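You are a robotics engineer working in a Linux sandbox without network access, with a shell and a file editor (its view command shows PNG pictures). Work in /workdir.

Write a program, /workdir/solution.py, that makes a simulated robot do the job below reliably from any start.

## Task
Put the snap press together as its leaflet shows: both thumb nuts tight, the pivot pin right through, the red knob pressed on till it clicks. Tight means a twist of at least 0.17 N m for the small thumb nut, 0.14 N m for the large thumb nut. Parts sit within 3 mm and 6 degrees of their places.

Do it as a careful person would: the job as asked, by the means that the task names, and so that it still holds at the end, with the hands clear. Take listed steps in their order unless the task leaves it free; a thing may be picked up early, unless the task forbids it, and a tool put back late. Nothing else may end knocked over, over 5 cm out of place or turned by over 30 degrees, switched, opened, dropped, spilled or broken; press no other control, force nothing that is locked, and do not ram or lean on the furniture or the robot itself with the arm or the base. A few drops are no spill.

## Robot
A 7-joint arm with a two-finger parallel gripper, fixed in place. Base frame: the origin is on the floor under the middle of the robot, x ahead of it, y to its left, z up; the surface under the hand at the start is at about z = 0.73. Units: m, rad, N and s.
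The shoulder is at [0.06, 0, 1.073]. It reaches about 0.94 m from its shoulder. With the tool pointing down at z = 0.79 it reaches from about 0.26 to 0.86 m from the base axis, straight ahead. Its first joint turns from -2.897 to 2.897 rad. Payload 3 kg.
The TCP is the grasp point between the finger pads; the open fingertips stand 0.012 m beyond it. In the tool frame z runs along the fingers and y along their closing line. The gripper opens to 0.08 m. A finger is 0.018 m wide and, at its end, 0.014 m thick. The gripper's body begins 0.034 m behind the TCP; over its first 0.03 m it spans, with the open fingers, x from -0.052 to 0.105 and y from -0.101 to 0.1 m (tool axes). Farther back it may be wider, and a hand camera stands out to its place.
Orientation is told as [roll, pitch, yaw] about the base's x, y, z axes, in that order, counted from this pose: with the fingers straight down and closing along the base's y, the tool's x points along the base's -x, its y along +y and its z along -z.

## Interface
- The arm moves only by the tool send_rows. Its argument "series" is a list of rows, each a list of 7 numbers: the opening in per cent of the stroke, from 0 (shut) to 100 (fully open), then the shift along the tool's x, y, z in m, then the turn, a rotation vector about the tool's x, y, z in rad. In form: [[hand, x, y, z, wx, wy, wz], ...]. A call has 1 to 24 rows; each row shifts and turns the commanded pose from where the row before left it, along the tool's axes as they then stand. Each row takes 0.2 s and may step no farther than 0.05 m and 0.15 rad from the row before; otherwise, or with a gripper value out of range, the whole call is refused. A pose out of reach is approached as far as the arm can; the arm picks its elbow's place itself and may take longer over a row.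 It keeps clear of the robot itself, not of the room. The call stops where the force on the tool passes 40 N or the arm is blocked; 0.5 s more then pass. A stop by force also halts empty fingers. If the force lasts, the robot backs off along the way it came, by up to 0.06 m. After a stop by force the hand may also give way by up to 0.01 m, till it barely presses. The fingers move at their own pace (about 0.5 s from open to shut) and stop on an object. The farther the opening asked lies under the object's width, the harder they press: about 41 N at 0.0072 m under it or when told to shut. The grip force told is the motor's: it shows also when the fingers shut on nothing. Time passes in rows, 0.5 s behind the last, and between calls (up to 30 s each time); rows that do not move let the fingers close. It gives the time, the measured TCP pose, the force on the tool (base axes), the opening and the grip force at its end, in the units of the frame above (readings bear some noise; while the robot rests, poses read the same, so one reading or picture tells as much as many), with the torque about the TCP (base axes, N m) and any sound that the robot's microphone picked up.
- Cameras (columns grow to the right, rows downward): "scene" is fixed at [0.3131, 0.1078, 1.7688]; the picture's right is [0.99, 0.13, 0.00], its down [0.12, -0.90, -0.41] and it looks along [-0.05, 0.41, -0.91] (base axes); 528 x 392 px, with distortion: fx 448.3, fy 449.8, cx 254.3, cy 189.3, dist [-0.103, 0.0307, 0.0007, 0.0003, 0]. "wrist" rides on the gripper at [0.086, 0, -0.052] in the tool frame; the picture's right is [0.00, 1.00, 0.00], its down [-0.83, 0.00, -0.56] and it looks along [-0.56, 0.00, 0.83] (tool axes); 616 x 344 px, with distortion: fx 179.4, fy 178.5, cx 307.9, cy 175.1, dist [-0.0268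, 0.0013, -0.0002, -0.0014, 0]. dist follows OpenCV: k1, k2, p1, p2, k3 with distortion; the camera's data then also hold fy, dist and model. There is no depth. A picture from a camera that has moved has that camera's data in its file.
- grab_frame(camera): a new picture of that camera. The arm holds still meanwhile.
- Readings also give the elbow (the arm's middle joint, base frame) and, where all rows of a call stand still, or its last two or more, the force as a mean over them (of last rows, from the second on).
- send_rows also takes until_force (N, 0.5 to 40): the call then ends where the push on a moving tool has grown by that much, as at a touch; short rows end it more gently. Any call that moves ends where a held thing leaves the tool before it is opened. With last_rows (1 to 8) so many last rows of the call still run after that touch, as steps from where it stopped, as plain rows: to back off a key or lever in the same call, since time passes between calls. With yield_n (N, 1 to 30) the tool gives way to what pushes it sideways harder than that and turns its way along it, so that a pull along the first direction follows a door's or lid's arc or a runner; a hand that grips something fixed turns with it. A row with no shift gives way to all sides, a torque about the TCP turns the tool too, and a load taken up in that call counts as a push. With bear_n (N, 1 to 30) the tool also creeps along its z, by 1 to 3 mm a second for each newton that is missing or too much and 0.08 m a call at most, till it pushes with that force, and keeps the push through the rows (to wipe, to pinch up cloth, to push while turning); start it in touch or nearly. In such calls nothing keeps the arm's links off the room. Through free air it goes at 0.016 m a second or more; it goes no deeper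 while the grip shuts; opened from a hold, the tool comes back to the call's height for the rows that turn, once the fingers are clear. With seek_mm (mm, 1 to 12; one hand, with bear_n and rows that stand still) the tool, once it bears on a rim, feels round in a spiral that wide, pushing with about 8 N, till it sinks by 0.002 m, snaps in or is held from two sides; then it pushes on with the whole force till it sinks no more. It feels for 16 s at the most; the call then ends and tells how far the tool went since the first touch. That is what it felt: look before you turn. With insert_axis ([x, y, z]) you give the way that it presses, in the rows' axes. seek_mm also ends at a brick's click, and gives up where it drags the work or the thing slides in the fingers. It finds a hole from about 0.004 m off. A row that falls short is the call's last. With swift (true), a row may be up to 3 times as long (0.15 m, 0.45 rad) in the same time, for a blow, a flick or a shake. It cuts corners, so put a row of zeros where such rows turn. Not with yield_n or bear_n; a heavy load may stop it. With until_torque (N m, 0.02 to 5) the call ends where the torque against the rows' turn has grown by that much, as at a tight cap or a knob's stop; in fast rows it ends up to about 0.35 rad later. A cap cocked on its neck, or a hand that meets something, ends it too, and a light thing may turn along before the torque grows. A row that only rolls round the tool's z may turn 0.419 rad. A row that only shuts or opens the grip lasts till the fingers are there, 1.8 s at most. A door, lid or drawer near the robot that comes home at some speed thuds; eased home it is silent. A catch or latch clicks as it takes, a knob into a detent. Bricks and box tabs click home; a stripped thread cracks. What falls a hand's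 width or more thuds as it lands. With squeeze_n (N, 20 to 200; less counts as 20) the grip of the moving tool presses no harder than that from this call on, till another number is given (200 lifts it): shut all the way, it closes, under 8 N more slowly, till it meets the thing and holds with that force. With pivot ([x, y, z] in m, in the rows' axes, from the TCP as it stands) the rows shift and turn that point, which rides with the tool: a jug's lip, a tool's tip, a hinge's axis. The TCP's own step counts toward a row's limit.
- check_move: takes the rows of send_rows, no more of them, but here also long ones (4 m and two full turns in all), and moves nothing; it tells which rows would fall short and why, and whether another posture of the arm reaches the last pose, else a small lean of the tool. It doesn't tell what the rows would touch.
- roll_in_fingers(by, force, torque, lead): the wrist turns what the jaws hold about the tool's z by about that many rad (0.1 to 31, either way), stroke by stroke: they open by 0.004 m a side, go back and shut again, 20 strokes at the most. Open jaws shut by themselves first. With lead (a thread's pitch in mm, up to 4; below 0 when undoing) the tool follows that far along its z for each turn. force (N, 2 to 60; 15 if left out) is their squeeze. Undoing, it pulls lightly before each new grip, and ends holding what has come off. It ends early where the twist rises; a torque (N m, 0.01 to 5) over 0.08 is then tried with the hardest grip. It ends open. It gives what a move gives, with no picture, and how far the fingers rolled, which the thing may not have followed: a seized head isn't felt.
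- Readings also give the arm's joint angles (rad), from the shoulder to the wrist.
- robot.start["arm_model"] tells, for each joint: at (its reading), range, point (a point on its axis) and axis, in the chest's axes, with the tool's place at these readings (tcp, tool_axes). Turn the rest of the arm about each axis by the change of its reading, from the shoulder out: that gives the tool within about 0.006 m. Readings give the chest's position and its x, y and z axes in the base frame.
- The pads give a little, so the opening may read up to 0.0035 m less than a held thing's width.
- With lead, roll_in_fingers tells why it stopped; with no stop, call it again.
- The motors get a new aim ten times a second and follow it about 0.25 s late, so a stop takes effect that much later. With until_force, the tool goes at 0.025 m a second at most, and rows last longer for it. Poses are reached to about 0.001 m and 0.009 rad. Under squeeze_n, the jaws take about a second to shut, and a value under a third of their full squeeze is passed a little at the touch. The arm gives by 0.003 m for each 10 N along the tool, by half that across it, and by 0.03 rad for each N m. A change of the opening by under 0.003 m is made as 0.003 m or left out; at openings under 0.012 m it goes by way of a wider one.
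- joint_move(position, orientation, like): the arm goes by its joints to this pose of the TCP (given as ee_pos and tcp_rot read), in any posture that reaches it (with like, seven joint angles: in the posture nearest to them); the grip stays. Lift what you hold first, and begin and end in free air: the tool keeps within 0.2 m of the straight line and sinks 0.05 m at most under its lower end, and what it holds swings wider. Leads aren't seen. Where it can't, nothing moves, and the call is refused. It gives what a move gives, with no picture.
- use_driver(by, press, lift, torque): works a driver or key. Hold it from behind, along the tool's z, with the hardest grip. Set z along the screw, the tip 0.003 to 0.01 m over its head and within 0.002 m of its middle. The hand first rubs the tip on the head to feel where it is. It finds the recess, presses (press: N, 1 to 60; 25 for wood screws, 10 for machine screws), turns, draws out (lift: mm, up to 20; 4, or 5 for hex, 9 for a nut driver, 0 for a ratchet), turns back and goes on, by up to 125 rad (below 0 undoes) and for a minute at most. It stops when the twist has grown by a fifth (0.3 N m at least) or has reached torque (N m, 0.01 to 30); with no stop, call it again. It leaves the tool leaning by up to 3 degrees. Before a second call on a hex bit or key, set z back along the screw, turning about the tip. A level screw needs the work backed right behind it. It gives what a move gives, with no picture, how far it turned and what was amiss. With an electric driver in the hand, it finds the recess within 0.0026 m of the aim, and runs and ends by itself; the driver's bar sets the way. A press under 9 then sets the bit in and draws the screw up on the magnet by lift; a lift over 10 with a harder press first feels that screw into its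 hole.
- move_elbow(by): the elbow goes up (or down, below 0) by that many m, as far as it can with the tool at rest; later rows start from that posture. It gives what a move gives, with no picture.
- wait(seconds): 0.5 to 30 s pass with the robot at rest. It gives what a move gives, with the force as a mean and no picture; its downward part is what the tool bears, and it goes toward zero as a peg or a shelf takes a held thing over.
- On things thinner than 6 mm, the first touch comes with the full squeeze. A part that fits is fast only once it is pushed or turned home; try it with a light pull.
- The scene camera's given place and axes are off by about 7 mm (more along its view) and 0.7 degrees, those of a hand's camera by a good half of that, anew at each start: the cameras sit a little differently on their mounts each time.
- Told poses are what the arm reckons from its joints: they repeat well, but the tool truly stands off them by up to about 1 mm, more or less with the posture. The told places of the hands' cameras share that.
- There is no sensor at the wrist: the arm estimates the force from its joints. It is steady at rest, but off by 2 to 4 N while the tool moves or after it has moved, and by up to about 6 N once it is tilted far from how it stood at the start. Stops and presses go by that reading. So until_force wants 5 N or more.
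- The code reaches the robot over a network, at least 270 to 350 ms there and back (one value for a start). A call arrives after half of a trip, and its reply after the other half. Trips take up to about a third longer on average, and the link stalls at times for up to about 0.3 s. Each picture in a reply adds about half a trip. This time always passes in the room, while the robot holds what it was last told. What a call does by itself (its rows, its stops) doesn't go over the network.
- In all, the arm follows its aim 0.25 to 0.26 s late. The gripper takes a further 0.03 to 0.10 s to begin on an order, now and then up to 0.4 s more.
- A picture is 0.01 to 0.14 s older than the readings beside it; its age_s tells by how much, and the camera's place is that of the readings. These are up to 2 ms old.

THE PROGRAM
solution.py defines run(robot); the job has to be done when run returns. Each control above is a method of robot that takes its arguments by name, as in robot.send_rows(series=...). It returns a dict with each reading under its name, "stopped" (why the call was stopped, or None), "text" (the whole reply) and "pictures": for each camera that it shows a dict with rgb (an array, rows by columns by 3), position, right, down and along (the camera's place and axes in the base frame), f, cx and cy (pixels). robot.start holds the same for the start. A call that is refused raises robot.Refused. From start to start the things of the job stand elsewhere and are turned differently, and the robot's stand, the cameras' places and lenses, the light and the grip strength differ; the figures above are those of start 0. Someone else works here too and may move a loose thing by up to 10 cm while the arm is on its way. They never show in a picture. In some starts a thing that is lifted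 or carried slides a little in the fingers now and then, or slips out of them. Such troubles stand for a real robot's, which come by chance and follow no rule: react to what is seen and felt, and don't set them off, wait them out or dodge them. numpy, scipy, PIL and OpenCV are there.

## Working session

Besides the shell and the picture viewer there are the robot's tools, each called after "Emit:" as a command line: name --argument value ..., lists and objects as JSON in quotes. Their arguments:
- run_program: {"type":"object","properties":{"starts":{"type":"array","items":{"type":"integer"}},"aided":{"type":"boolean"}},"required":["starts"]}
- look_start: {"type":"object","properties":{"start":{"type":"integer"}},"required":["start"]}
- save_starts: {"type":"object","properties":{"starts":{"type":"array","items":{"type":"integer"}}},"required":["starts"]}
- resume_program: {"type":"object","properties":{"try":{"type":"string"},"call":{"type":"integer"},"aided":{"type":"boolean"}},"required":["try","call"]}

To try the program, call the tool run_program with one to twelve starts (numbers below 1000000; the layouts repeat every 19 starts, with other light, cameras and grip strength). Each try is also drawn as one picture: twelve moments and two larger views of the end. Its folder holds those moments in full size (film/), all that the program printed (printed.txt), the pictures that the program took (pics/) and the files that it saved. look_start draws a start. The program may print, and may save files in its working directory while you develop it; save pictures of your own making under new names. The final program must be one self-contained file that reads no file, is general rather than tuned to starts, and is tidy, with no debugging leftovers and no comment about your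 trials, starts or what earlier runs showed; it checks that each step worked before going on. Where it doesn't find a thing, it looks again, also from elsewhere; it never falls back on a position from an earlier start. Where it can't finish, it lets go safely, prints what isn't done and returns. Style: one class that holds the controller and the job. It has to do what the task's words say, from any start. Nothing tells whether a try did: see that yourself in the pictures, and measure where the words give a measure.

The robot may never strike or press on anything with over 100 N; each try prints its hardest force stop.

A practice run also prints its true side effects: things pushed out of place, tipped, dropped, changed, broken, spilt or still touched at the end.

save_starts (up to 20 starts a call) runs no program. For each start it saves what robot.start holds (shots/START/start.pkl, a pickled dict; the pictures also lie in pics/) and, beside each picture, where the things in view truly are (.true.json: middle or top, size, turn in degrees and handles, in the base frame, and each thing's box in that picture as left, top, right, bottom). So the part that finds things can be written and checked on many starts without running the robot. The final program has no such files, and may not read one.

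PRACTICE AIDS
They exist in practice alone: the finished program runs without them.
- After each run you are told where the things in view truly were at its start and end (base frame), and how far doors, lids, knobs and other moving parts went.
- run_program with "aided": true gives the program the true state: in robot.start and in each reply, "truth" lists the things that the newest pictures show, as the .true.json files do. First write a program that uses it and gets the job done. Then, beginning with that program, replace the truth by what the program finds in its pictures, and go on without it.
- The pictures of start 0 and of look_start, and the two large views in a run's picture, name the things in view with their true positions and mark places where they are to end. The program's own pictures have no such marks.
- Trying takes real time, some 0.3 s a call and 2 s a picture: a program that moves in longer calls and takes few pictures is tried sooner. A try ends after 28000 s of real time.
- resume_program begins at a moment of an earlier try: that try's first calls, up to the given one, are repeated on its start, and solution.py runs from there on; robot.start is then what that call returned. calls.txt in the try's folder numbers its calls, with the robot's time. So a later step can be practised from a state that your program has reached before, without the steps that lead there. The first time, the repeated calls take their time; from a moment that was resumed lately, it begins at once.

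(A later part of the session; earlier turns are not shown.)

```bash
cd /workdir && sed -n 1,300p src/e_job.py
```

```text
# ---------------------------------------------------------------- the job

BENCH = 0.73
STROKE = 0.08
PARKING = 2.5
SETBACKS = 20
NUT_HEIGHT = 0.018
SNUG, TIGHT = 0.26, 0.38
IN_STAND = 0.02
OVERTRAVEL = 0.006
COLUMN_TOP = -0.072, 0, 0.08
PLATE_TOP = -0.05, 0.015, 0.014
WORK_AREA = -0.05, -0.05, 0
BEHIND_PIN = 0, 0, -0.0265
SURVEY = ((0.22, -0.2, 0.22, 0, 0.2), (-0.04, -0.2, 0.22, 0, 0.2), (-0.3, -0.2, 0.22, 0, 0.2),
          (-0.06, 0, 0.17, -1.3, 0), (-0.04, 0, 0.17, 0, 0), (-0.06, 0, 0.17, 1.57, 0),
          (-0.3, -0.08, 0.24, 2.9, -0.4), (-0.04, -0.08, 0.24, 2.9, -0.4), (0.22, -0.08, 0.24, 2.8, -0.4))


class PressBuilder:
    """Finds the parts with the cameras and fits them one by one. A setback is a RuntimeError."""

    def __init__(self, robot):
        self.robot = robot
        self.clicked = False
        self.take_in(robot.start)
        self.shoulder = np.add(robot.start['chest position'], robot.start['arm_model']['point'][1])
        self.mount = invert(self.tool) @ make_view(robot.start['pictures']['wrist']).camera
        self.command, self.opening = self.tool, STROKE
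        self.ground = BENCH
        self.things, self.hints = {}, {}
        self.fitted, self.fastened, self.shunned = [BASE.name], [], []
        self.clutter = np.zeros((0, 3))
        self.held = self.held_width = self.in_hand = self.origin = None

    # ------------------------------------------------------------ what is where

    def place_of(self, part):
        return self.things[part.name][1]

    def note(self, part, frame):
        self.things[part.name] = part, frame

    def lose(self, part, near, why):
        """Forgets where the part is, but for a hint, and gives the setback."""
        self.things.pop(part.name, None)
        self.hints[part.name] = near
        if part.name in self.fitted:
            self.fitted.remove(part.name)
        return RuntimeError(f'the {part.name} {why}')

    def others(self, *parts):
        return [(other, frame) for other, frame in self.things.values() if all(other is not part for part in parts)]

    def seat_of(self, part):
        return (self.place_of(part.on) if part.on.name in self.fitted else self.seat_of(part.on)) @ part.seat

    def loose(self):
        return [part for part in LEAFLET_ORDER if part.name in self.things and part.name not in self.fitted]

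    def is_due(self, part):
        return part is LEAFLET_ORDER[len(self.fitted) - 1]

    def is_seated(self, part):
        offset = invert(self.seat_of(part)) @ self.place_of(part)
        askew = 1 - offset[2, 2] if part.round else 3 - np.trace(offset[:3, :3])
        return self.is_due(part) and length(offset[:3, 3]) < part.slack and askew < 0.005

    def obstacles(self, *without):
        return np.vstack([self.clutter] + [apply(frame, part.skin) for part, frame in self.others(*without)])

    # ------------------------------------------------------------ moving

    def take_in(self, reply):
        self.tool = pose(reply['ee_pos'], Rotation.from_euler('xyz', reply['tcp_rot']).as_matrix() @ FINGERS_DOWN)
        self.width, self.force = reply['width'], np.array(reply['contact_force'])
        self.clicked |= any(line.startswith('heard') and 'snap' in line for line in reply.get('text', '').splitlines())
        return reply

    def follow(self, poses, openings=None, **options):
        """Takes the tool through the poses; tells why it stopped on the way, if it did."""
        hands = 100 * np.array(openings or [self.opening] * len(poses)) / STROKE
        for first in range(0, len(poses), 24):
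            path = [self.command] + poses[first:first + 24]
            steps = [invert(before) @ after for before, after in zip(path, path[1:])]
            rows = [np.r_[hand, step[:3, 3], turn_of(step)].round(9).tolist() for hand, step in zip(hands[first:], steps)]
            stopped = self.take_in(self.robot.send_rows(series=rows, **options))['stopped']
            self.command = self.tool if stopped or 'bear_n' in options else path[-1]
            self.check_hold()
            if stopped:
                return stopped
        return None

    def check_hold(self):
        if self.held and self.width < self.held_width - 0.003:
            part, self.held = self.held, None
            raise self.lose(part, apply(self.tool @ self.in_hand, part.middle), 'slipped out of the fingers')

    def set_fingers(self, opening):
        self.opening = min(opening, STROKE)
        self.follow([self.command] * 3)

    def glide(self, target):
        """Goes straight to the target through free air."""
        stopped = self.follow(between(self.command, target, 0.015))
        if stopped:
            raise RuntimeError(f'the way is blocked: {stopped}')

    def safe_heights(self, poses):
        """For each of these poses, the height of the tool at which the arm and its load clear all that is near."""
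        poses = np.array(poses)
        clouds = arm_clouds(poses, max(self.width, self.opening), self.shoulder)
        if self.held:
            load = apply(self.in_hand, thinned(self.held.skin, 0.006))
            clouds = np.hstack([clouds, [apply(tool, load) for tool in poses]])
        return poses[:, 2, 3] - headroom(clouds, self.obstacles(), self.ground + 0.015, (0.006, 0.018))[1] + 0.02

    def travel(self, target):
        """Goes to the target in one low arch over all that stands on the way."""
        way = [self.command] + between(self.command, target, 0.02)
        heights = np.maximum(self.safe_heights(way), [tool[2, 3] for tool in way])
        heights = np.minimum(np.maximum.accumulate(heights), np.maximum.accumulate(heights[::-1])[::-1])
        heights = (heights - 0.025 * abs(np.subtract.outer(*[range(len(way))] * 2))).max(1)
        arch = [shifted(tool, UP * (height - tool[2, 3])) for tool, height in zip(way, heights)]
        stopped = self.follow(between(self.command, arch[0], 0.025) + arch + arch[-1:] + between(arch[-1], target, 0.025))
        if stopped:
            raise RuntimeError(f'the way is blocked: {stopped}')

    def advance(self, target, step, force, beyond=0.0):
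        """Goes straight to the target, and so far beyond, till something is touched; gives the way left to it."""
        way = unit(target[:3, 3] - self.command[:3, 3])
        self.follow(between(self.command, shifted(target, beyond * way), step), until_force=force)
        return (target[:3, 3] - self.tool[:3, 3]) @ way

    def nudge(self, by, step=0.015):
        self.follow(between(self.command, shifted(self.command, by), step))

    # ------------------------------------------------------------ looking

    def look(self):
        """A picture from the hand at rest; the reading also corrects the reckoned command."""
        self.take_in(self.robot.wait(seconds=0.5))
        self.check_hold()
        miss = invert(self.command) @ self.tool
        self.command = self.command @ pose(miss[:3, 3] / 2, turn_of(miss) / 2)
        view = make_view(self.robot.grab_frame(camera='wrist')['pictures']['wrist'])
        view.tool, view.camera, view.blockers = self.tool, self.tool @ self.mount, hand_shapes(self.tool, self.width)
        return view

    def look_from(self, tool):
        self.opening = STROKE
        self.travel(shifted(tool, UP * max(0, self.safe_heights([tool])[0] - tool[2, 3])))
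        return self.look()

    def look_over(self, press):
        heading = turn_of(press)[2] + np.pi / 2
        return [self.look_from(tool_pose(apply(press, (x, y, z)), heading + turn, -lean * press[:3, 0]))
                for x, y, z, turn, lean in SURVEY]

    def look_round(self, spot):
        """Close pictures of a spot from three sides."""
        offset = (spot - self.shoulder) * [1, 1, 0]
        above = np.append(self.shoulder[:2], self.ground + 0.14) + unit(offset) * np.clip(length(offset), 0.36, 0.72)
        return [self.look_from(tool_pose(above, np.arctan2(above[1], above[0]) + turn)) for turn in (-1.1, 0.9, 2.9)]

    def find_base(self):
        """The rough pose of the base, from the scene camera or else from the hand's camera."""
        scene = make_view(self.robot.grab_frame(camera='scene')['pictures']['scene'])
        merit, frame = search([scene], BASE, [], [(np.array([0.4, 0, BENCH]), 0.85)])
        for bearing in (0, 0.5, 1, -0.5, -1):
            if merit < LIKELY:
                ahead = flat(0, 0, BENCH, bearing)
                view = self.look_from(tool_pose(apply(ahead, (0.48, 0, 0.3)), bearing, -0.2 * ahead[:3, 1]))
                merit, frame = search([view], BASE, [], [(apply(ahead, (0.65, 0, 0)), 0.3)])
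        if merit < LIKELY:
            raise RuntimeError('the base of the press is not in sight')
        return frame

    def feel_height(self, press):
        """Touches the top of the column with the fingertips; gives how much higher it is than it looked."""
        touch = tool_pose(apply(press, COLUMN_TOP) + FINGERTIP * UP, turn_of(press)[2] + np.pi)
        self.opening = 0.012
        self.travel(shifted(touch, 0.006 * UP))
        higher = self.advance(touch, 0.0007, 6, 0.008)
        self.nudge(0.05 * UP)
        return higher if higher > -0.006 else 0.0

    def measure_base(self, views, guess):
        """Fits the base, at the guess's height, and the camera's mount together; gives both and the support."""
        guess = flat(*guess[:3, 3], turn_of(guess)[2])

        def place(values):
            return guess @ pose(values[:3], values[3:6]), [view.tool @ self.mount @ pose(values[6:9], values[9:]) for view in views]

        values, support = fit_edges(views, BASE, place, [0.01, 0.01, 1e-5, 0.003, 0.003, 0.05] + [0.004] * 3 + [0.01] * 3,
                                    reaches=(16, 12, 9, 6, 4, 3, 2, 1.5, 1.5))
        return place(values)[0], self.mount @ pose(values[6:9], values[9:]), support

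    def survey(self):
        """Measures the base and the camera's mount, then looks for all the rest."""
        guess = self.find_base()
        views = self.look_over(guess)
        _, other = search(views, BASE, [], [(np.append(apply(guess, BASE.middle)[:2], BENCH), 0.2)])
        press, _, support = max((self.measure_base(views, shifted(frame, UP * (BENCH - frame[2, 3])))
                                 for frame in (guess, other) if frame is not None), key=lambda fit: fit[2])
        if support < 0.55:
            raise RuntimeError('the base of the press is not where it seemed to be')
        press, self.mount, _ = self.measure_base(views, shifted(press, UP * self.feel_height(press)))
        self.ground = press[2, 3] - 0.0005
        self.note(BASE, press)
        self.note(LEAFLET, fit_pose(views, LEAFLET, press, (0.02, 0.02, 1e-5, 1e-5, 1e-5, 0.05), self.others(), (12, 8, 5, 3, 2))[0])
        for part in SEARCH_ORDER:
            self.spot(part, views, apply(press, WORK_AREA), 0.46, PROBABLE, SURE)
        self.clutter = strange_things(views, self.others(), np.append(apply(press, WORK_AREA)[:2], self.ground))
        self.explain_clutter()

    def explain_clutter(self):
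        known = np.vstack([apply(frame, part.skin[::5]) for part, frame in self.others()])
        self.clutter = self.clutter[cKDTree(known[:, :2]).query(self.clutter[:, :2])[0] > 0.02]

    def spot(self, part, views, centre, span, needed, enough=np.inf):
        """Searches the views for the part round the centre and on the press; a doubtful find is only a hint."""
        centre, known = np.append(centre[:2], self.ground), self.others(part, part is PIN and STAND)
        areas = [(centre, span), (apply(self.place_of(BASE), PLATE_TOP), 0.1)]
        if part is PIN:
            areas.append((centre + IN_STAND * UP, span))
        merit, frame = search(views, part, known, areas, enough)
        if merit < enough:
            seats = [shifted(seat, seat[:3, :3] @ part.out * part.entry * share)
                     for seat in [self.seat_of(part)] for share in (0, 0.5) if self.is_due(part)]
            merit, frame = max((merit, frame), rummage(views, part, known, centre, min(span, 0.3), seats), key=first)
        if merit >= needed:
            self.note(part, frame)
            if part is PIN and at_rest(part, frame, self.ground + IN_STAND) and abs(frame[2, 2]) < 0.1:
                self.note(STAND, flat(*frame[:2, 3], self.ground, np.arctan2(-frame[0, 2], frame[1, 2])))
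        elif merit > 0:
            self.hints[part.name] = apply(frame, part.middle)

    def review(self, views, centre):
        """Forgets the loose parts near the centre that the views show to be gone."""
        for part in self.loose():
            frame, known = self.place_of(part), self.others(part)
            if length(frame[:3, 3] - centre) < 0.2 and colour_fit(views, [clues(view, part, known) for view in views], part, frame) < -0.1:
                self.lose(part, apply(frame, part.middle), 'has been moved')

    def find(self, part):
        """Looks for a missing part: from close by where there is a hint of it, and all over the bench."""
        views = []
        for close, needed in (True, PROBABLE), (False, PROBABLE), (True, LIKELY):
            centre = self.hints.pop(part.name, None) if close else apply(self.place_of(BASE), WORK_AREA)
            if centre is not None:
                views += self.look_round(centre) if close else self.look_over(self.place_of(BASE))
                self.review(views, centre)
                self.spot(part, views, centre, 0.2 if close else 0.6, needed)
            if part.name in self.things:
                self.explain_clutter()
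                return
        raise RuntimeError(f'the {part.name} is not in sight')

    def track(self, part, views):
        """Corrects the pose of a loose part from close by."""
        frame, known = self.place_of(part), self.others(part)
        frame, support = fit_pose(views, part, frame, STANDING if frame[2, 2] > 0.998 else STILL, known, (4, 3, 2, 1.5, 1.5))
        if support + colour_fit(views[-1:], [clues(views[-1], part, known)], part, frame) < 0.6:
            raise self.lose(part, apply(frame, part.middle), 'is not where it was')
        self.note(part, frame)
        return frame

    def register(self, view):
        """Shifts the view's camera till the base fits; gives the arm's error at this posture."""
        camera, press, known = view.camera, self.place_of(BASE), self.others(BASE)
        if self.held:
            known.append((self.held, self.tool @ self.in_hand))
        return -fit_edges([view], BASE, lambda by: (press, [shifted(camera, by)]), (0.001, 0.001, 0.0004), known, (3, 2, 1.5))[0]

    def measure_hold(self, view):
        """Measures how the held part sits in the fingers, where it may have slid down."""
        slides = np.outer((-2.5, 0, 2.5, 5, 7.5, 10), -self.tool[2, :3])
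        frame, _ = refit(view, self.held, self.tool @ self.in_hand, GRIPPED, slides, self.others(), self.tool[:3, :3])
        self.in_hand = invert(self.tool) @ frame

    def aim(self, part, spin):
        """Measures the held part and its seat in one picture; gives the pose of the tool with the part there."""
        view = self.look()
        self.measure_hold(view)
        error, frame = self.register(view), self.place_of(part.on)
        if part.on is not BASE:
            known = self.others(part.on) + [(part, self.tool @ self.in_hand)]
            frame, _ = fit_pose([view], part.on, frame, part.on.play, known, (4, 3, 2, 1.5, 1.5), frame[:3, :3])
        return shifted(frame @ part.seat @ spin @ invert(self.in_hand), error + part.hover * UP)

    def inspect(self, part):
        """Checks that the part is on its seat; gives how far out it stands, and the arm's error."""
        view, seat, known = self.look(), self.seat_of(part), self.others(part)
        error = self.register(view)
        if part.round:
            seat = seat @ flat(0, 0, 0, turn_of(invert(seat) @ self.place_of(part))[2])
        frame, support = refit(view, part, seat, part.play, np.outer((0, 2.5, 5, 7.5, 10), part.out), known, seat[:3, :3])
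```

```bash
cd /workdir && sed -n 300,600p src/e_job.py
```

```text
        frame, support = refit(view, part, seat, part.play, np.outer((0, 2.5, 5, 7.5, 10), part.out), known, seat[:3, :3])
        if support + colour_fit([view], [clues(view, part, known)], part, frame) < 0.8:
            raise self.lose(part, seat[:3, 3], 'is not on its seat')
        self.note(part, frame)
        return (invert(seat) @ frame)[:3, 3] @ part.out, error

    # ------------------------------------------------------------ handling

    def station(self, part, frame, obstacles):
        return station(part, frame, obstacles, self.ground, self.shoulder, self.shunned)

    def plan(self, part, *without):
        """The best way to take the part straight to its seat."""
        obstacles = self.obstacles(part, *without)
        return carry(part, *(self.station(part, frame, obstacles) for frame in (self.place_of(part), self.seat_of(part))))

    def rolling(self, part, frame, obstacles):
        """The best way to roll a long part onto its foot, if it lies on its side at this pose."""
        if part.name not in ROLLED or abs(frame[2, 1]) < 0.995:
            return SimpleNamespace(cost=OUT_OF_REACH)
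        part = ROLLED[part.name]
        return carry(part, *(self.station(part, stage, obstacles) for stage in rolling_over(part, frame)[::18]))

    def free_spots(self, obstacles):
        """Bare places on the bench in front of the press, well within reach; the roomiest come first."""
        spots = apply(self.place_of(BASE), box(np.arange(-0.34, 0.3, 0.02), np.arange(-0.32, -0.13, 0.02), [0]))
        spots[:, 2] = self.ground
        room = cKDTree(thinned(obstacles * [1, 1, 0], 0.005)).query(spots * [1, 1, 0])[0]
        return spots[np.argsort(0.3 * abs(length((spots - self.shoulder)[:, :2]) - 0.56) - np.minimum(room, 0.13))]

    def parking(self, part, *without):
        """The best way to set the part down elsewhere; its cost includes the way on from there."""
        obstacles, seat = self.obstacles(part, *without), self.seat_of(part)
        start, end = (self.station(part, frame, obstacles) for frame in (self.place_of(part), seat))
        spot, routes = self.free_spots(obstacles)[0], []
        for rest in part.rests[:3]:
            for yaw in np.arange(0, 2 * np.pi, 7 if part.round and abs(rest[2, 2]) > 0.99 else np.pi / 6):
                stop = self.station(part, resting(part, rest, spot, yaw), obstacles)
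                routes.append(carry(part, start, stop))
                routes[-1].cost += min(carry(part, stop, end).cost, self.rolling(part, stop.frame, obstacles).cost,
                                       14 - 4 * rest[2] @ seat[2])
        return min(routes, key=lambda route: route.cost)

    def grasp(self, part, route):
        self.opening = route.width + GAP
        self.travel(shifted(self.place_of(part) @ route.hold, 0.04 * UP))
        views = [self.look()]
        grasp = self.track(part, views) @ route.hold
        self.glide(shifted(grasp, 0.025 * UP))
        if self.advance(grasp, 0.004, 7) > 0.002:
            raise self.lose(part, grasp[:3, 3], 'has something in the way of the fingers')
        views.append(self.look())
        grasp = self.track(part, views) @ route.hold
        if length(grasp[:3, 3] - self.tool[:3, 3]) > 0.001:
            self.glide(grasp)
        off_centre = (invert(self.tool) @ grasp)[:3, 3] * [1, 0, 1]
        self.set_fingers(0)
        if abs(self.width - route.width) > 0.004:
            raise self.lose(part, grasp[:3, 3], 'is not gripped as meant')
        self.held, self.held_width, self.in_hand = part, self.width, pose(off_centre) @ invert(route.hold)
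        self.origin = self.things.pop(part.name)[1]

    def pick(self, part, route):
        self.grasp(part, route)
        self.nudge(0.03 * UP)

    def let_go(self):
        part, self.held = self.held, None
        self.note(part, self.tool @ self.in_hand)
        self.set_fingers(self.held_width + GAP)
        self.nudge(0.035 * UP)

    def set_down(self, goal):
        """Sets the held part down, by touch."""
        self.travel(shifted(goal @ invert(self.in_hand), 0.02 * UP))
        self.measure_hold(self.look())
        self.glide(shifted(goal @ invert(self.in_hand), 0.005 * UP))
        self.advance(goal @ invert(self.in_hand), 0.001, 6, OVERTRAVEL)
        self.let_go()

    def park(self, part, route):
        self.pick(part, route)
        self.set_down(route.goal)

    def roll_over(self, part, route):
        self.grasp(part, route)
        self.follow([shifted(frame @ invert(self.in_hand), 0.0005 * UP) for frame in rolling_over(part, self.origin)])
        self.let_go()
        frame = self.place_of(part)
        self.note(part, resting(part, part.rests[0], np.append(apply(frame, [part.middle[0], 0, 0])[:2], self.ground),
                                np.arctan2(frame[1, 0], frame[0, 0])))

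    def make_room(self, part):
        """Sets the part aside if it isn't flat on the bench, or if the parts before it would shut it in."""
        frame, obstacles = self.place_of(part), self.obstacles(part)
        before = [apply(self.seat_of(other), other.skin) for other in LEAFLET_ORDER[:LEAFLET_ORDER.index(part)]]
        now, later = ((part.costs + self.station(part, frame, np.vstack([obstacles, *more])).costs).min() for more in ([], before))
        settled = at_rest(part, frame, self.ground) or part is PIN and at_rest(part, frame, self.ground + IN_STAND)
        if later > now + PARKING or not (settled or self.is_seated(part)):
            route = self.parking(part)
            if route.cost < OUT_OF_REACH:
                self.park(part, route)

    def prepare(self, part):
        """The way to the seat, after changing whatever hinders it much: a neighbour's place, or the part's own lie."""
        for _ in range(5):
            route = self.plan(part)
            if route.cost < PARKING + 1:
                return route
            roll = self.rolling(part, self.place_of(part), self.obstacles(part))
            if roll.cost < min(route.cost, 10):
                self.roll_over(part, roll)
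                continue
            ends = np.array([self.place_of(part)[:3, 3], self.seat_of(part)[:3, 3]])
            options = [(self.parking(part).cost, part)]
            options += [(min(self.plan(part, other).cost, self.parking(part, other).cost + PARKING) + 0.5, other) for other in self.loose()
                        if other is not part and length(ends - self.place_of(other)[:3, 3]).min() < 0.13 + other.radius]
            cost, other = min(options, key=first)
            if route.cost < min(cost + PARKING, OUT_OF_REACH):
                return route
            aside = self.parking(other)
            if max(cost, aside.cost) >= OUT_OF_REACH:
                raise self.lose(part, ends[0], 'lies where the hand cannot get at it')
            self.park(other, aside)
        raise RuntimeError(f'there is no way to bring the {part.name} to its seat')

    # ------------------------------------------------------------ the steps

    def insert(self, part, route):
        """Brings the held part to its seat, feeling for the way in where it catches."""
        seat = self.seat_of(part)
        spin, out = invert(seat) @ route.goal, seat[:3, :3] @ part.out
        self.travel(shifted(route.goal @ invert(self.in_hand), out * (part.entry + 0.025) + part.hover * UP))
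        for _ in range(3):
            self.glide(shifted(self.aim(part, spin), out * (part.entry + 0.006)))
            home = self.aim(part, spin)
            self.glide(shifted(home, out * (part.entry + 0.003)))
            left = self.advance(home, 0.002, 8, OVERTRAVEL)
            if left > part.slack:
                left = (self.tool - self.aim(part, spin))[:3, 3] @ out
            if left > part.slack:
                self.follow([self.command] * 3, bear_n=12, seek_mm=3, insert_axis=(-out @ self.tool[:3, :3]).tolist())
                left = (self.tool - self.aim(part, spin))[:3, 3] @ out
                left += self.advance(shifted(self.command, -out * MM), 0.002, 10, max(left, 0) + OVERTRAVEL) - MM
            if MM - OVERTRAVEL < left < part.slack:
                return
            self.nudge(out * (part.entry + 0.02 - left), 0.005)
        raise RuntimeError(f'the {part.name} does not go home')

    def press_on(self):
        """Presses the held knob harder and harder till it clicks."""
        start = self.force[2]
        for _ in range(12):
            if self.clicked or self.force[2] - start > 26:
                break
            self.nudge(-0.002 * UP, 0.001)
        self.follow(between(self.command, self.tool, 0.002))
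        if not self.clicked:
            self.nudge((KNOB.entry + 0.01) * UP, 0.005)
            raise RuntimeError(f'the {KNOB.name} does not click')

    def fit(self, part):
        if not self.is_seated(part) or part is KNOB and not self.clicked:
            route = self.prepare(part)
            self.pick(part, route)
            self.clicked = False
            self.insert(part, route)
            if part is LEVER:
                self.follow([shifted(self.tool, 0.0005 * self.seat_of(part)[:3, 0])])
                self.advance(shifted(self.command, -part.hover * UP), 0.001, 5, 0.001)
            if part is KNOB:
                self.press_on()
            self.let_go()
            self.inspect(part)
        self.fitted.append(part.name)

    def push_through(self, pin):
        """Pushes the pin on with the shut fingers till its head is felt to meet the fork."""
        seat = self.seat_of(pin)
        home = tool_pose(apply(seat, BEHIND_PIN) + 0.004 * UP, turn_of(self.place_of(BASE))[2] + np.pi / 2)
        self.opening = 0
        self.travel(shifted(home, -0.016 * seat[:3, 2]))
        left = self.advance(home, 0.001, 10, 0.004)
        self.nudge(-0.008 * seat[:3, 2])
        self.nudge(0.035 * UP)
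        if abs(left) > 0.002:
            raise RuntimeError(f'the {pin.name} is not right through')
        self.fastened.append(pin.name)

    def rolled(self, by, rate):
        count = int(abs(by) / rate) + 1
        return [self.command @ flat(0, 0, 0, by * (i + 1) / count) for i in range(count)]

    def reach_round(self, nut, height, gap, error):
        """Brings the open fingers round the nut, their tips so high over its seat; gives how far they can roll."""
        self.opening = nut.widths[0] + gap
        place = apply(self.seat_of(nut), (height + FINGERTIP) * UP)
        start, sweep = widest_stroke(place, self.opening, self.obstacles(nut), self.ground, self.shoulder)
        self.travel(shifted(start, error + 0.012 * UP))
        self.advance(shifted(start, error), 0.003, 7)
        return sweep

    def run_down(self, nut, height, angle, error):
        """Turns the nut by the angle in quick strokes with a light grip."""
        sweep = self.reach_round(nut, height, GAP, error)
        forth = [self.command] + self.rolled(sweep, 0.4)
        poses = forth + forth[-1:] * 2 + forth[::-1] + forth[:1] * 2
        openings = [nut.widths[0] - 0.004] * (len(forth) + 2) + [self.opening] * (len(forth) + 2)
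        count = int(angle / sweep) + 1
        self.follow(poses * count, openings * count)

    def resists(self, sweep, torque, strokes):
        """Makes slow strokes with the full grip, so many at the most; tells whether the torque stopped two of them."""
        start, opening, stops = self.command, self.opening, 0
        for _ in range(strokes):
            self.set_fingers(0)
            stopped = self.follow(self.rolled(min(sweep, 0.7), 0.04), until_torque=torque)
            stops += 'torque' in (stopped or '')
            self.set_fingers(opening)
            self.glide(start)
            if stops == 2:
                return True
        return False

    def wrench(self, nut, error):
        """Draws a nut that is snug well over the tight twist, or as far as the pads hold; tells whether it did."""
        sweep = self.reach_round(nut, NUT_HEIGHT / 2, GAP / 2, error)
        return self.resists(sweep, SNUG, 6) and (self.resists(sweep, TIGHT, 6) or self.resists(sweep, SNUG, 5))

    def tighten(self, nut):
        for _ in range(10):
            proud, error = self.inspect(nut)
            feed = np.clip(proud + 0.0005, 0.0005, 0.002)
            self.run_down(nut, NUT_HEIGHT + max(proud - feed, 0) - 0.0036, 2 * np.pi * feed / nut.pitch, error)
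            tight = proud < feed and self.wrench(nut, error)
            self.nudge(0.035 * UP)
            if tight and self.inspect(nut)[0] < 0.001:
                self.fastened.append(nut.name)
                return
        raise RuntimeError(f'the {nut.name} does not get tight')

    # ------------------------------------------------------------ the whole job

    def undone(self):
        """The (method, part) steps that are still to do, in the leaflet's order."""
        steps = []
        for part in LEAFLET_ORDER:
            if part.name not in self.fitted:
                steps.append((self.fit, part))
            if (part.pitch or part is PIN) and part.name not in self.fastened:
                steps.append((self.tighten if part.pitch else self.push_through, part))
        return steps

    def work(self):
        if BASE.name not in self.things:
            self.survey()
        while missing := [part for part in SEARCH_ORDER if part.name not in self.things]:
            self.find(missing[0])
        for part in self.loose():
            self.make_room(part)
        for step, part in self.undone():
            step(part)

    def recover(self):
        """Frees the hand after a setback, and checks that the part fitted last has not been knocked off."""
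        if self.held:
            self.set_down(self.origin)
        else:
            self.set_fingers(max(self.width, 0.02) + GAP if self.opening < self.width else self.opening)
            self.nudge(0.05 * UP)
        for part in (SPRING, LEVER):
            if self.fitted[-1] == part.name:
                self.look_from(tool_pose(apply(self.seat_of(part), part.middle) + 0.05 * UP, turn_of(self.place_of(BASE))[2] + np.pi / 2))
                self.inspect(part)

    def withdraw(self):
        """Lets go of anything held, low down, and takes the hand clear of the press."""
        if self.held:
            self.advance(shifted(self.command, -0.3 * UP), 0.004, 6)
            self.let_go()
        self.nudge(UP * max(self.ground + 0.3 - self.command[2, 3], 0.001))

    def build(self):
        for attempt in range(SETBACKS):
            try:
                if attempt:
                    self.recover()
                self.work()
                break
            except (RuntimeError, self.robot.Refused) as setback:
                print(f'Setback: {setback}')
                self.shunned.append(self.tool)
        self.withdraw()
        undone = [f'{step.__name__} the {part.name}'.replace('_', ' ') for step, part in self.undone()]
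        print(f'Not done: {", ".join(undone)}.' if undone else 'The press is put together.')


def run(robot):
    PressBuilder(robot).build()
```

```bash
cd /workdir && cat tail.py mk.py ed.py dev.py t15.py x1.py; cat sm.py lg.py
```

```text
# ================================================================ development only
import os, pickle, time, functools
np.set_printoptions(precision=2, suppress=True, linewidth=170)
LOG = open('log.txt', 'w'); TILES = []; ME = [None]; NCALL = [0]
ALL = {p.name: p for p in (BASE, LEAFLET, STAND, *LEAFLET_ORDER)}
def log(*a): print(*a, file=LOG, flush=True)
def fmt(M): return f'{(M[:3,3]*1000).round(2)}{np.degrees(turn_of(M)).round(1)}'
def inp(M):
    me = ME[0]
    return fmt(invert(me.place_of(BASE)) @ M) if me and 'base' in me.things else fmt(M)
def tile(view, items, text, size=300):
    px = np.vstack([project(view, apply(F, S.edges[:, :3])) for S, F in items[:1]])
    if not len(px): return
    lo = np.maximum(px.min(0) - 14, 0).astype(int); hi = np.minimum(px.max(0) + 14, view.image.shape[1::-1]).astype(int)
    im = np.clip(view.image[lo[1]:hi[1], lo[0]:hi[0], ::-1] * 1.3, 0, 255).astype(np.uint8)
    if im.size == 0: return
    k = size / max(im.shape[:2]); im = cv2.resize(im, None, fx=k, fy=k, interpolation=cv2.INTER_CUBIC)
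    for p in outline(view, *items[0], items[1:])[1]:
        q = (p - lo + .5) * k - .5; cv2.circle(im, (int(q[0] * 8), int(q[1] * 8)), 5, (255, 0, 255), -1, cv2.LINE_AA, 3)
    out = np.zeros((size, size, 3), np.uint8); out[:min(size, im.shape[0]), :min(size, im.shape[1])] = im[:size, :size]
    cv2.putText(out, text, (2, 12), 0, 0.42, (0, 255, 255), 1); os.makedirs('tiles', exist_ok=True)
    TILES.append(0); cv2.imwrite(f'tile_{NCALL[0]:04d}_{len(TILES):03d}.jpg', out)
_fit_pose, _search, _colour_fit, _fit_edges = fit_pose, search, colour_fit, fit_edges; QUIET = [0]
def fit_pose(views, part, frame, spreads, known=(), *a, **k):
    F, s = _fit_pose(views, part, frame, spreads, known, *a, **k)
    if not QUIET[0]:
        T = ME[0].tool[:3, :3]; d = (apply(F, part.middle) - apply(frame, part.middle)) @ T * 1000
        r = np.degrees(turn_of(F @ invert(frame)) @ T)
        log(f'    fit {part.name} s={s:.2f} d(tool)={d} r={r.round(1)} -> {inp(F)}')
        tile(views[-1], [(part, F), *known], f'{NCALL[0]} {part.name} {s:.2f}')
    return F, s
_refit = refit
def refit(view, part, frame, spreads, shifts, known, axes):
    QUIET[0] += 1; t = time.process_time()
    s0 = _fit_pose([view], part, frame, spreads, known, (2, 1.5, 1.5), axes)[1]
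    F, s = _refit(view, part, frame, spreads, shifts, known, axes); QUIET[0] -= 1
    d = (apply(F, part.middle) - apply(frame, part.middle)) @ axes * 1000; r = np.degrees(turn_of(F @ invert(frame)) @ axes)
    log(f'    refit {part.name} s={s:.2f}' + (f' MOVED from {s0:.2f}' if s != s0 else '') + f' d={d} r={r.round(1)} -> {inp(F)} {time.process_time()-t:.1f}s')
    tile(view, [(part, F), *known], f'{NCALL[0]} {part.name} {s:.2f}')
    return F, s
def fit_edges(views, part, place, spreads, *a, **k):
    v, s = _fit_edges(views, part, place, spreads, *a, **k)
    if len(spreads) == 3: log(f'    register {s:.2f}', (-v @ ME[0].place_of(BASE)[:3, :3] * 1000).round(1))
    if len(spreads) > 6: log(f'    bundle {s:.2f}', (v * 1000).round(1))
    return v, s
def colour_fit(*a):
    c = _colour_fit(*a)
    if not QUIET[0]: log(f'    colour {c:.2f}')
    return c
def search(views, part, known, areas):
    QUIET[0] += 1; t = time.process_time(); m, F = _search(views, part, known, areas); QUIET[0] -= 1
    log(f'    search {part.name} {m:.2f} {inp(F) if F is not None else None} {time.process_time()-t:.1f}s'); return m, F
class Spy:
    def __init__(s, robot): s.robot = robot; s.start = robot.start; s.Refused = robot.Refused
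    def __getattr__(s, name):
        def call(**k):
            NCALL[0] += 1
            try: r = getattr(s.robot, name)(**k)
            except Exception as e: log('  REFUSED', name, str(e)[:300]); raise
            if name == 'grab_frame':
                p = r['pictures'][k['camera']]
                pickle.dump((state(ME[0], True), {a: b for a, b in p.items() if a != 'rgb'}, r.get('truth')), open(f'look_{NCALL[0]:04d}.pkl', 'wb'))
                return r
            o = {a: b for a, b in k.items() if a != 'series'}
            if 'ee_pos' in r and name != 'wait':
                T = pose(r['ee_pos'], Rotation.from_euler('xyz', r['tcp_rot']).as_matrix() @ FINGERS_DOWN)
                me = ME[0]; P = invert(me.place_of(BASE)) if me and 'base' in me.things else np.eye(4)
                odd = [l for l in r['text'].split('\n') if l.split(':')[0] not in ('mean force',"joints allow a turn about the tool's z of",'time_s','ee_pos','tcp_rot','contact_force','torque','width','finger_force','joint angles','elbow','chest position','chest axes')]
                log(f"  #{NCALL[0]} t{r['time_s']:.0f} {name if name != 'send_rows' else len(k['series'])} {o or ''} p={apply(P, T[:3,3])*1000} F={(P[:3,:3] @ r['contact_force']).round(1)} Tz={r['torque'][2]:.2f} w={r['width']*1000:.1f}/{r['finger_force']:.0f} {(r['stopped'] or '').split('; the commanded pose now')[0].replace('the force on the tool changed by as much as was asked','TOUCH')} {' '.join(l for l in odd if l != r['stopped'] and l != 'stopped: %s' % r['stopped'])[:400]}")
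            return r
        return call
def state(me, small=False):
    d = {k: v for k, v in vars(me).items() if k != 'robot' and not (small and k == 'clutter')}
    d['things'] = {n: f for n, (p, f) in me.things.items()}; d['held'] = me.held and me.held.name
    return d
def save(me, label):
    pickle.dump((NCALL[0], state(me)), open(f'state_{NCALL[0]:04d}.pkl', 'wb')); log(f'== {label} state {NCALL[0]}')
def restore(me, blob):
    NCALL[0], d = pickle.loads(blob); vars(me).update(d)
    me.things = {n: (ALL[n], f) for n, f in d['things'].items()}; me.held = d['held'] and ALL[d['held']]
def wrap(name):
    f = getattr(PressBuilder, name)
    @functools.wraps(f)
    def g(me, *a, **k):
        t = time.process_time(); label = name + ' ' + ' '.join(getattr(x, 'name', '') for x in a)
        if name in SAVED: save(me, label)
        try: r = f(me, *a, **k)
        except RuntimeError as e: log(' !!', label, e); raise
        if name in ('advance', 'inspect'): log(f'    {name} -> {1000*(r if name == "advance" else r[0]):.1f}')
        if hasattr(r, 'hold'):
            l = np.degrees(length(tool_angles(r.goal @ r.hold)[0])); h = np.degrees(tool_angles(invert(me.place_of(BASE)) @ r.goal @ r.hold)[1]) - 90
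            log(f' {label}: cost {r.cost:.2f} w{r.width*1000:.0f} hold {r.hold[:3,3]*1000} goal {inp(r.goal)} lean {l:.0f} heading {h:.0f} ({time.process_time()-t:.1f}s)')
        return r
    setattr(PressBuilder, name, g)
SAVED = 'tighten', 'fit', 'find', 'press_on', 'push_through', 'recover'
for _n in SAVED + ('plan', 'parking', 'park', 'advance', 'inspect', 'work'):
    if hasattr(PressBuilder, _n): wrap(_n)
def begin(robot):
    me = ME[0] = PressBuilder.__new__(PressBuilder)
    if BLOB: me.robot = Spy(robot); restore(me, BLOB); ('ee_pos' in robot.start) and me.take_in(robot.start); vars(me).setdefault('command', me.tool); vars(me).setdefault('shunned', [])
    else: me.__init__(Spy(robot))
    return me
import sys,glob
# mk.py experiment.py [state.pkl]   |   mk.py final
s=''.join(open(f).read() for f in sorted(glob.glob('/workdir/src/*.py')))
if sys.argv[1]!='final':
    s+=open('/workdir/tail.py').read()+'BLOB = %r\n'%(open(sys.argv[2],'rb').read() if len(sys.argv)>2 else None)+open(sys.argv[1]).read()
open('/workdir/solution.py','w').write(s);compile(s,'s','exec')
def sub(path, a, b):
    path='/workdir/src/'+path; s=open(path).read(); assert s.count(a)==1, (path,s.count(a),a); open(path,'w').write(s.replace(a,b))
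def block(path, start, end, new):
    """replace from the line that starts with `start` up to (not including) the one that starts with `end`"""
    path='/workdir/src/'+path; s=open(path).read(); i=s.index(start); j=s.index(end,i+1) if end else len(s); open(path,'w').write(s[:i]+new+s[j:])
import os
os.environ['OMP_NUM_THREADS']=os.environ['OPENBLAS_NUM_THREADS']='1'
import sys,glob,json,pickle,time
for f in sorted(glob.glob('/workdir/src/*.py')): exec(compile(open(f).read(),f,'exec'))
from show import grid,lab,crop
from geo import camjson
np.set_printoptions(precision=2,suppress=True,linewidth=170)
NAMES={'holder':'die holder','die':'lower die','guide':'hem guide','small':'small thumb nut','head':'press head','large':'large thumb nut','spring':'return spring','ram':'press ram','lever':'press lever','pin':'pivot pin','knob':'palm knob'}
def truth(s): return {t['name']:t for t in json.load(open(f'/workdir/shots/{s%19}/pics/000_scene.true.json'))['things']}
def draw(view,items,scale=3,box=None,pad=25,gain=1.0,size=None):
    if box is None:
        px=np.vstack([project(view,apply(F,np.vstack(S.corners))) for S,F in items[:1]])
        box=(*np.maximum(px.min(0)-pad,0).astype(int),*np.minimum(px.max(0)+pad,view.image.shape[1::-1]).astype(int))
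    im=np.clip(view.image[box[1]:box[3],box[0]:box[2],::-1]*gain,0,255).astype(np.uint8)
    if im.size==0: return np.zeros((10,10,3),np.uint8)
    if size: scale=size/max(im.shape[:2])
    im=cv2.resize(im,None,fx=scale,fy=scale,interpolation=cv2.INTER_CUBIC)
    for S,F in items:
        for p in outline(view,S,F,[it for it in items if it[1] is not F])[1]:
            q=(p-box[:2]+.5)*scale-.5
            cv2.circle(im,(int(q[0]*8),int(q[1]*8)),6,(255,0,255),-1,cv2.LINE_AA,3)
    return im

PARTS=dict(head=HEAD,guide=GUIDE,large=LARGE_NUT,knob=KNOB,lever=LEVER,holder=HOLDER,pin=PIN,small=SMALL_NUT,die=DIE,ram=RAM,spring=SPRING)
def load_survey(s,run='008'):
    T,out=pickle.load(open(f'/workdir/runs/{run}_start{s}/survey.pkl','rb'))
    views=[make_view(p) for p,_,_ in out];M=invert(out[0][1])@views[0].camera
    for v,(p,tool,w) in zip(views,out): v.blockers=hand_shapes(tool,w);v.tool=tool
    def place(x): return T@pose(x[:3],x[3:6]),[v.tool@M@pose(x[6:9],x[9:]) for v in views]
    x,sup=fit_edges(views,BASE,place,[.02,.02,.01,.003,.003,.1]+[.004]*3+[.01]*3,reaches=(14,10,8,6,4,3,2,1.5,1.5))
    return place(x)[0],views
ALL={p.name:p for p in (BASE,LEAFLET,STAND,*LEAFLET_ORDER)}
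def fmt(M): return f'{(M[:3,3]*1000).round(2)}{np.degrees(turn_of(M)).round(1)}'
def state(run,n):
    st=pickle.load(open(f'/workdir/runs/{run}/state_{n:04d}.pkl','rb'))[1];st['things']={k:(ALL[k],f) for k,f in st['things'].items()};return SimpleNamespace(**st)
def look(run,n):
    """the state and the view at the grab_frame call n"""
    st,j,tr=pickle.load(open(f'/workdir/runs/{run}/look_{n:04d}.pkl','rb'));st['things']={k:(ALL[k],f) for k,f in st['things'].items()}
    st['held']=st['held'] and ALL[st['held']];me=PressBuilder.__new__(PressBuilder);vars(me).update(st);me.truth=tr;me.clutter=np.zeros((0,3))
    for f in glob.glob(f'/workdir/runs/{run}/pics/*.json'):
        if 'true' in f: continue
        q=json.load(open(f))
        if np.allclose(q['position'],j['position'],atol=1e-6) and q.get('age_s')==j.get('age_s'): break
    else: raise KeyError(n)
    j['rgb']=cv2.imread(f[:-4]+'png')[...,::-1].copy();v=make_view(j);v.file=f[:-4]+'png'
    if 'wrist' in f: v.tool=me.tool;v.camera=me.tool@me.mount;v.blockers=hand_shapes(me.tool,me.width)
    return me,v
exec(open('dev.py').read())
# can the planner bring each part to its seat from each stable rest?
run=sys.argv[1]
import re
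L=open(f'runs/{run}/log.txt').read()
ns=sorted(int(f[-8:-4]) for f in glob.glob(f'runs/{run}/look_*.pkl'))
rng=np.random.default_rng(1)
for part in LEAFLET_ORDER:
    k=int(re.findall(rf'== fit {part.name} state (\d+)',L)[0])
    me,_=look(run,[n for n in ns if n>k][0]);me.shunned=[]
    rests=list(part.rests[1:])
    if part is GUIDE: rests+=[pose(turn=Rotation.align_vectors([-UP],[(s*.952,.305,0)])[0].as_matrix()) for s in (1,-1)]
    if part is PIN: rests=part.rests
    if part is LEVER: rests+=[pose(turn=Rotation.align_vectors([-UP],[(-.07,0,1)])[0].as_matrix())]
    for rest in rests:
        spot=me.free_spots(me.obstacles(part))[40];F=resting(part,rest,spot,rng.uniform(0,6.28));me.note(part,F);out=[];t=time.time()
        def lean(F,r): return round(np.degrees(length(tool_angles(F@r.hold)[0])))
        def park(p,r): out.append(f'park {p.name[:9]} {r.cost:.1f} ({lean(me.place_of(p),r)},{lean(r.goal,r)}) z{r.goal[2,2]:.1f}');me.note(p,r.goal)
        def roll(p,r):
            out.append(f'roll {r.cost:.1f} ({lean(me.place_of(p),r)},{lean(r.goal,r)})');f=r.goal
            me.note(p,resting(p,p.rests[0],np.append(apply(f,[p.middle[0],0,0])[:2],me.ground),np.arctan2(f[1,0],f[0,0])))
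        me.park,me.roll_over=park,roll
        try: r=me.prepare(part);out.append(f'direct {r.cost:.1f} ({lean(me.place_of(part),r)},{lean(r.goal,r)})')
        except RuntimeError as e: out.append(str(e))
        print(part.name,(-rest[2,:3]).round(1),'; '.join(out),f'{time.time()-t:.0f}s',flush=True)
def run(robot):
    me = begin(robot)
    try: me.build()
    finally: save(me, 'end')
import sys,re,glob
# summary of each step: time, inspect values
for d in sorted(glob.glob(f'/workdir/runs/{sys.argv[1]}*')):
    print('---',d.split('/')[-1]);cur=None;out=[];t=0
    for l in open(d+'/log.txt'):
        m=re.match(r'  #\d+ t(\d+)',l)
        if m: t=int(m.group(1))
        if l.startswith('=='):
            w=l.split();out.append([f"{w[1]} {' '.join(w[2:-2])} #{w[-1]} t{t}:"])
        elif out:
            if 'inspect ->' in l: out[-1].append('i'+l.split()[-1]+f'({sup},{col})')
            elif 'advance ->' in l: out[-1].append('a'+l.split()[-1])
            elif 'seek_mm' in l: out[-1].append('SEEK')
            elif 'until_torque' in l: out[-1].append('T' if 'torque grew' in l else 't')
            elif l.startswith(' !!') and 'work' not in l: out[-1].append('!!')
            elif l.startswith(' parking'): pass
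            elif l.startswith(' plan'): cost=l.split('cost ')[1].split()[0]
            m=re.search(r'fit .* s=([\d.]+)',l)
            if m: sup=m.group(1)[1:]
            if 'MOVED' in l: out[-1].append('M'+re.sub(r'\s+',',',re.search(r'd=\[\s*(.*?)\s*\]',l).group(1)))
            if 'colour' in l: col=l.split()[-1].replace('0.','.')
    for o in out:
        s=' '.join(o)
        if re.search(sys.argv[2] if len(sys.argv)>2 else '.',s): print(s[:420])
import sys,re
# lg.py run from to [regex]
d=sys.argv[1];a,b=int(sys.argv[2]),int(sys.argv[3]);pat=sys.argv[4] if len(sys.argv)>4 else '.'
n=0
for l in open(f'/workdir/runs/{d}/log.txt'):
    m=re.match(r'  #(\d+)',l)
    if m: n=int(m.group(1))
    if a<=n<=b and re.search(pat,l):
        l=re.sub(r'\s+',' ',l.strip()).replace('[ ','[').replace(' ]',']').replace("'",'').replace('. ',' ').replace('.]',']').replace('roll_in_fingers','ROLL').replace('until_force','uf')
        l=re.sub(r'(\d\.\d\d)\d+',r'\1',l)
        print(l[:330])
```

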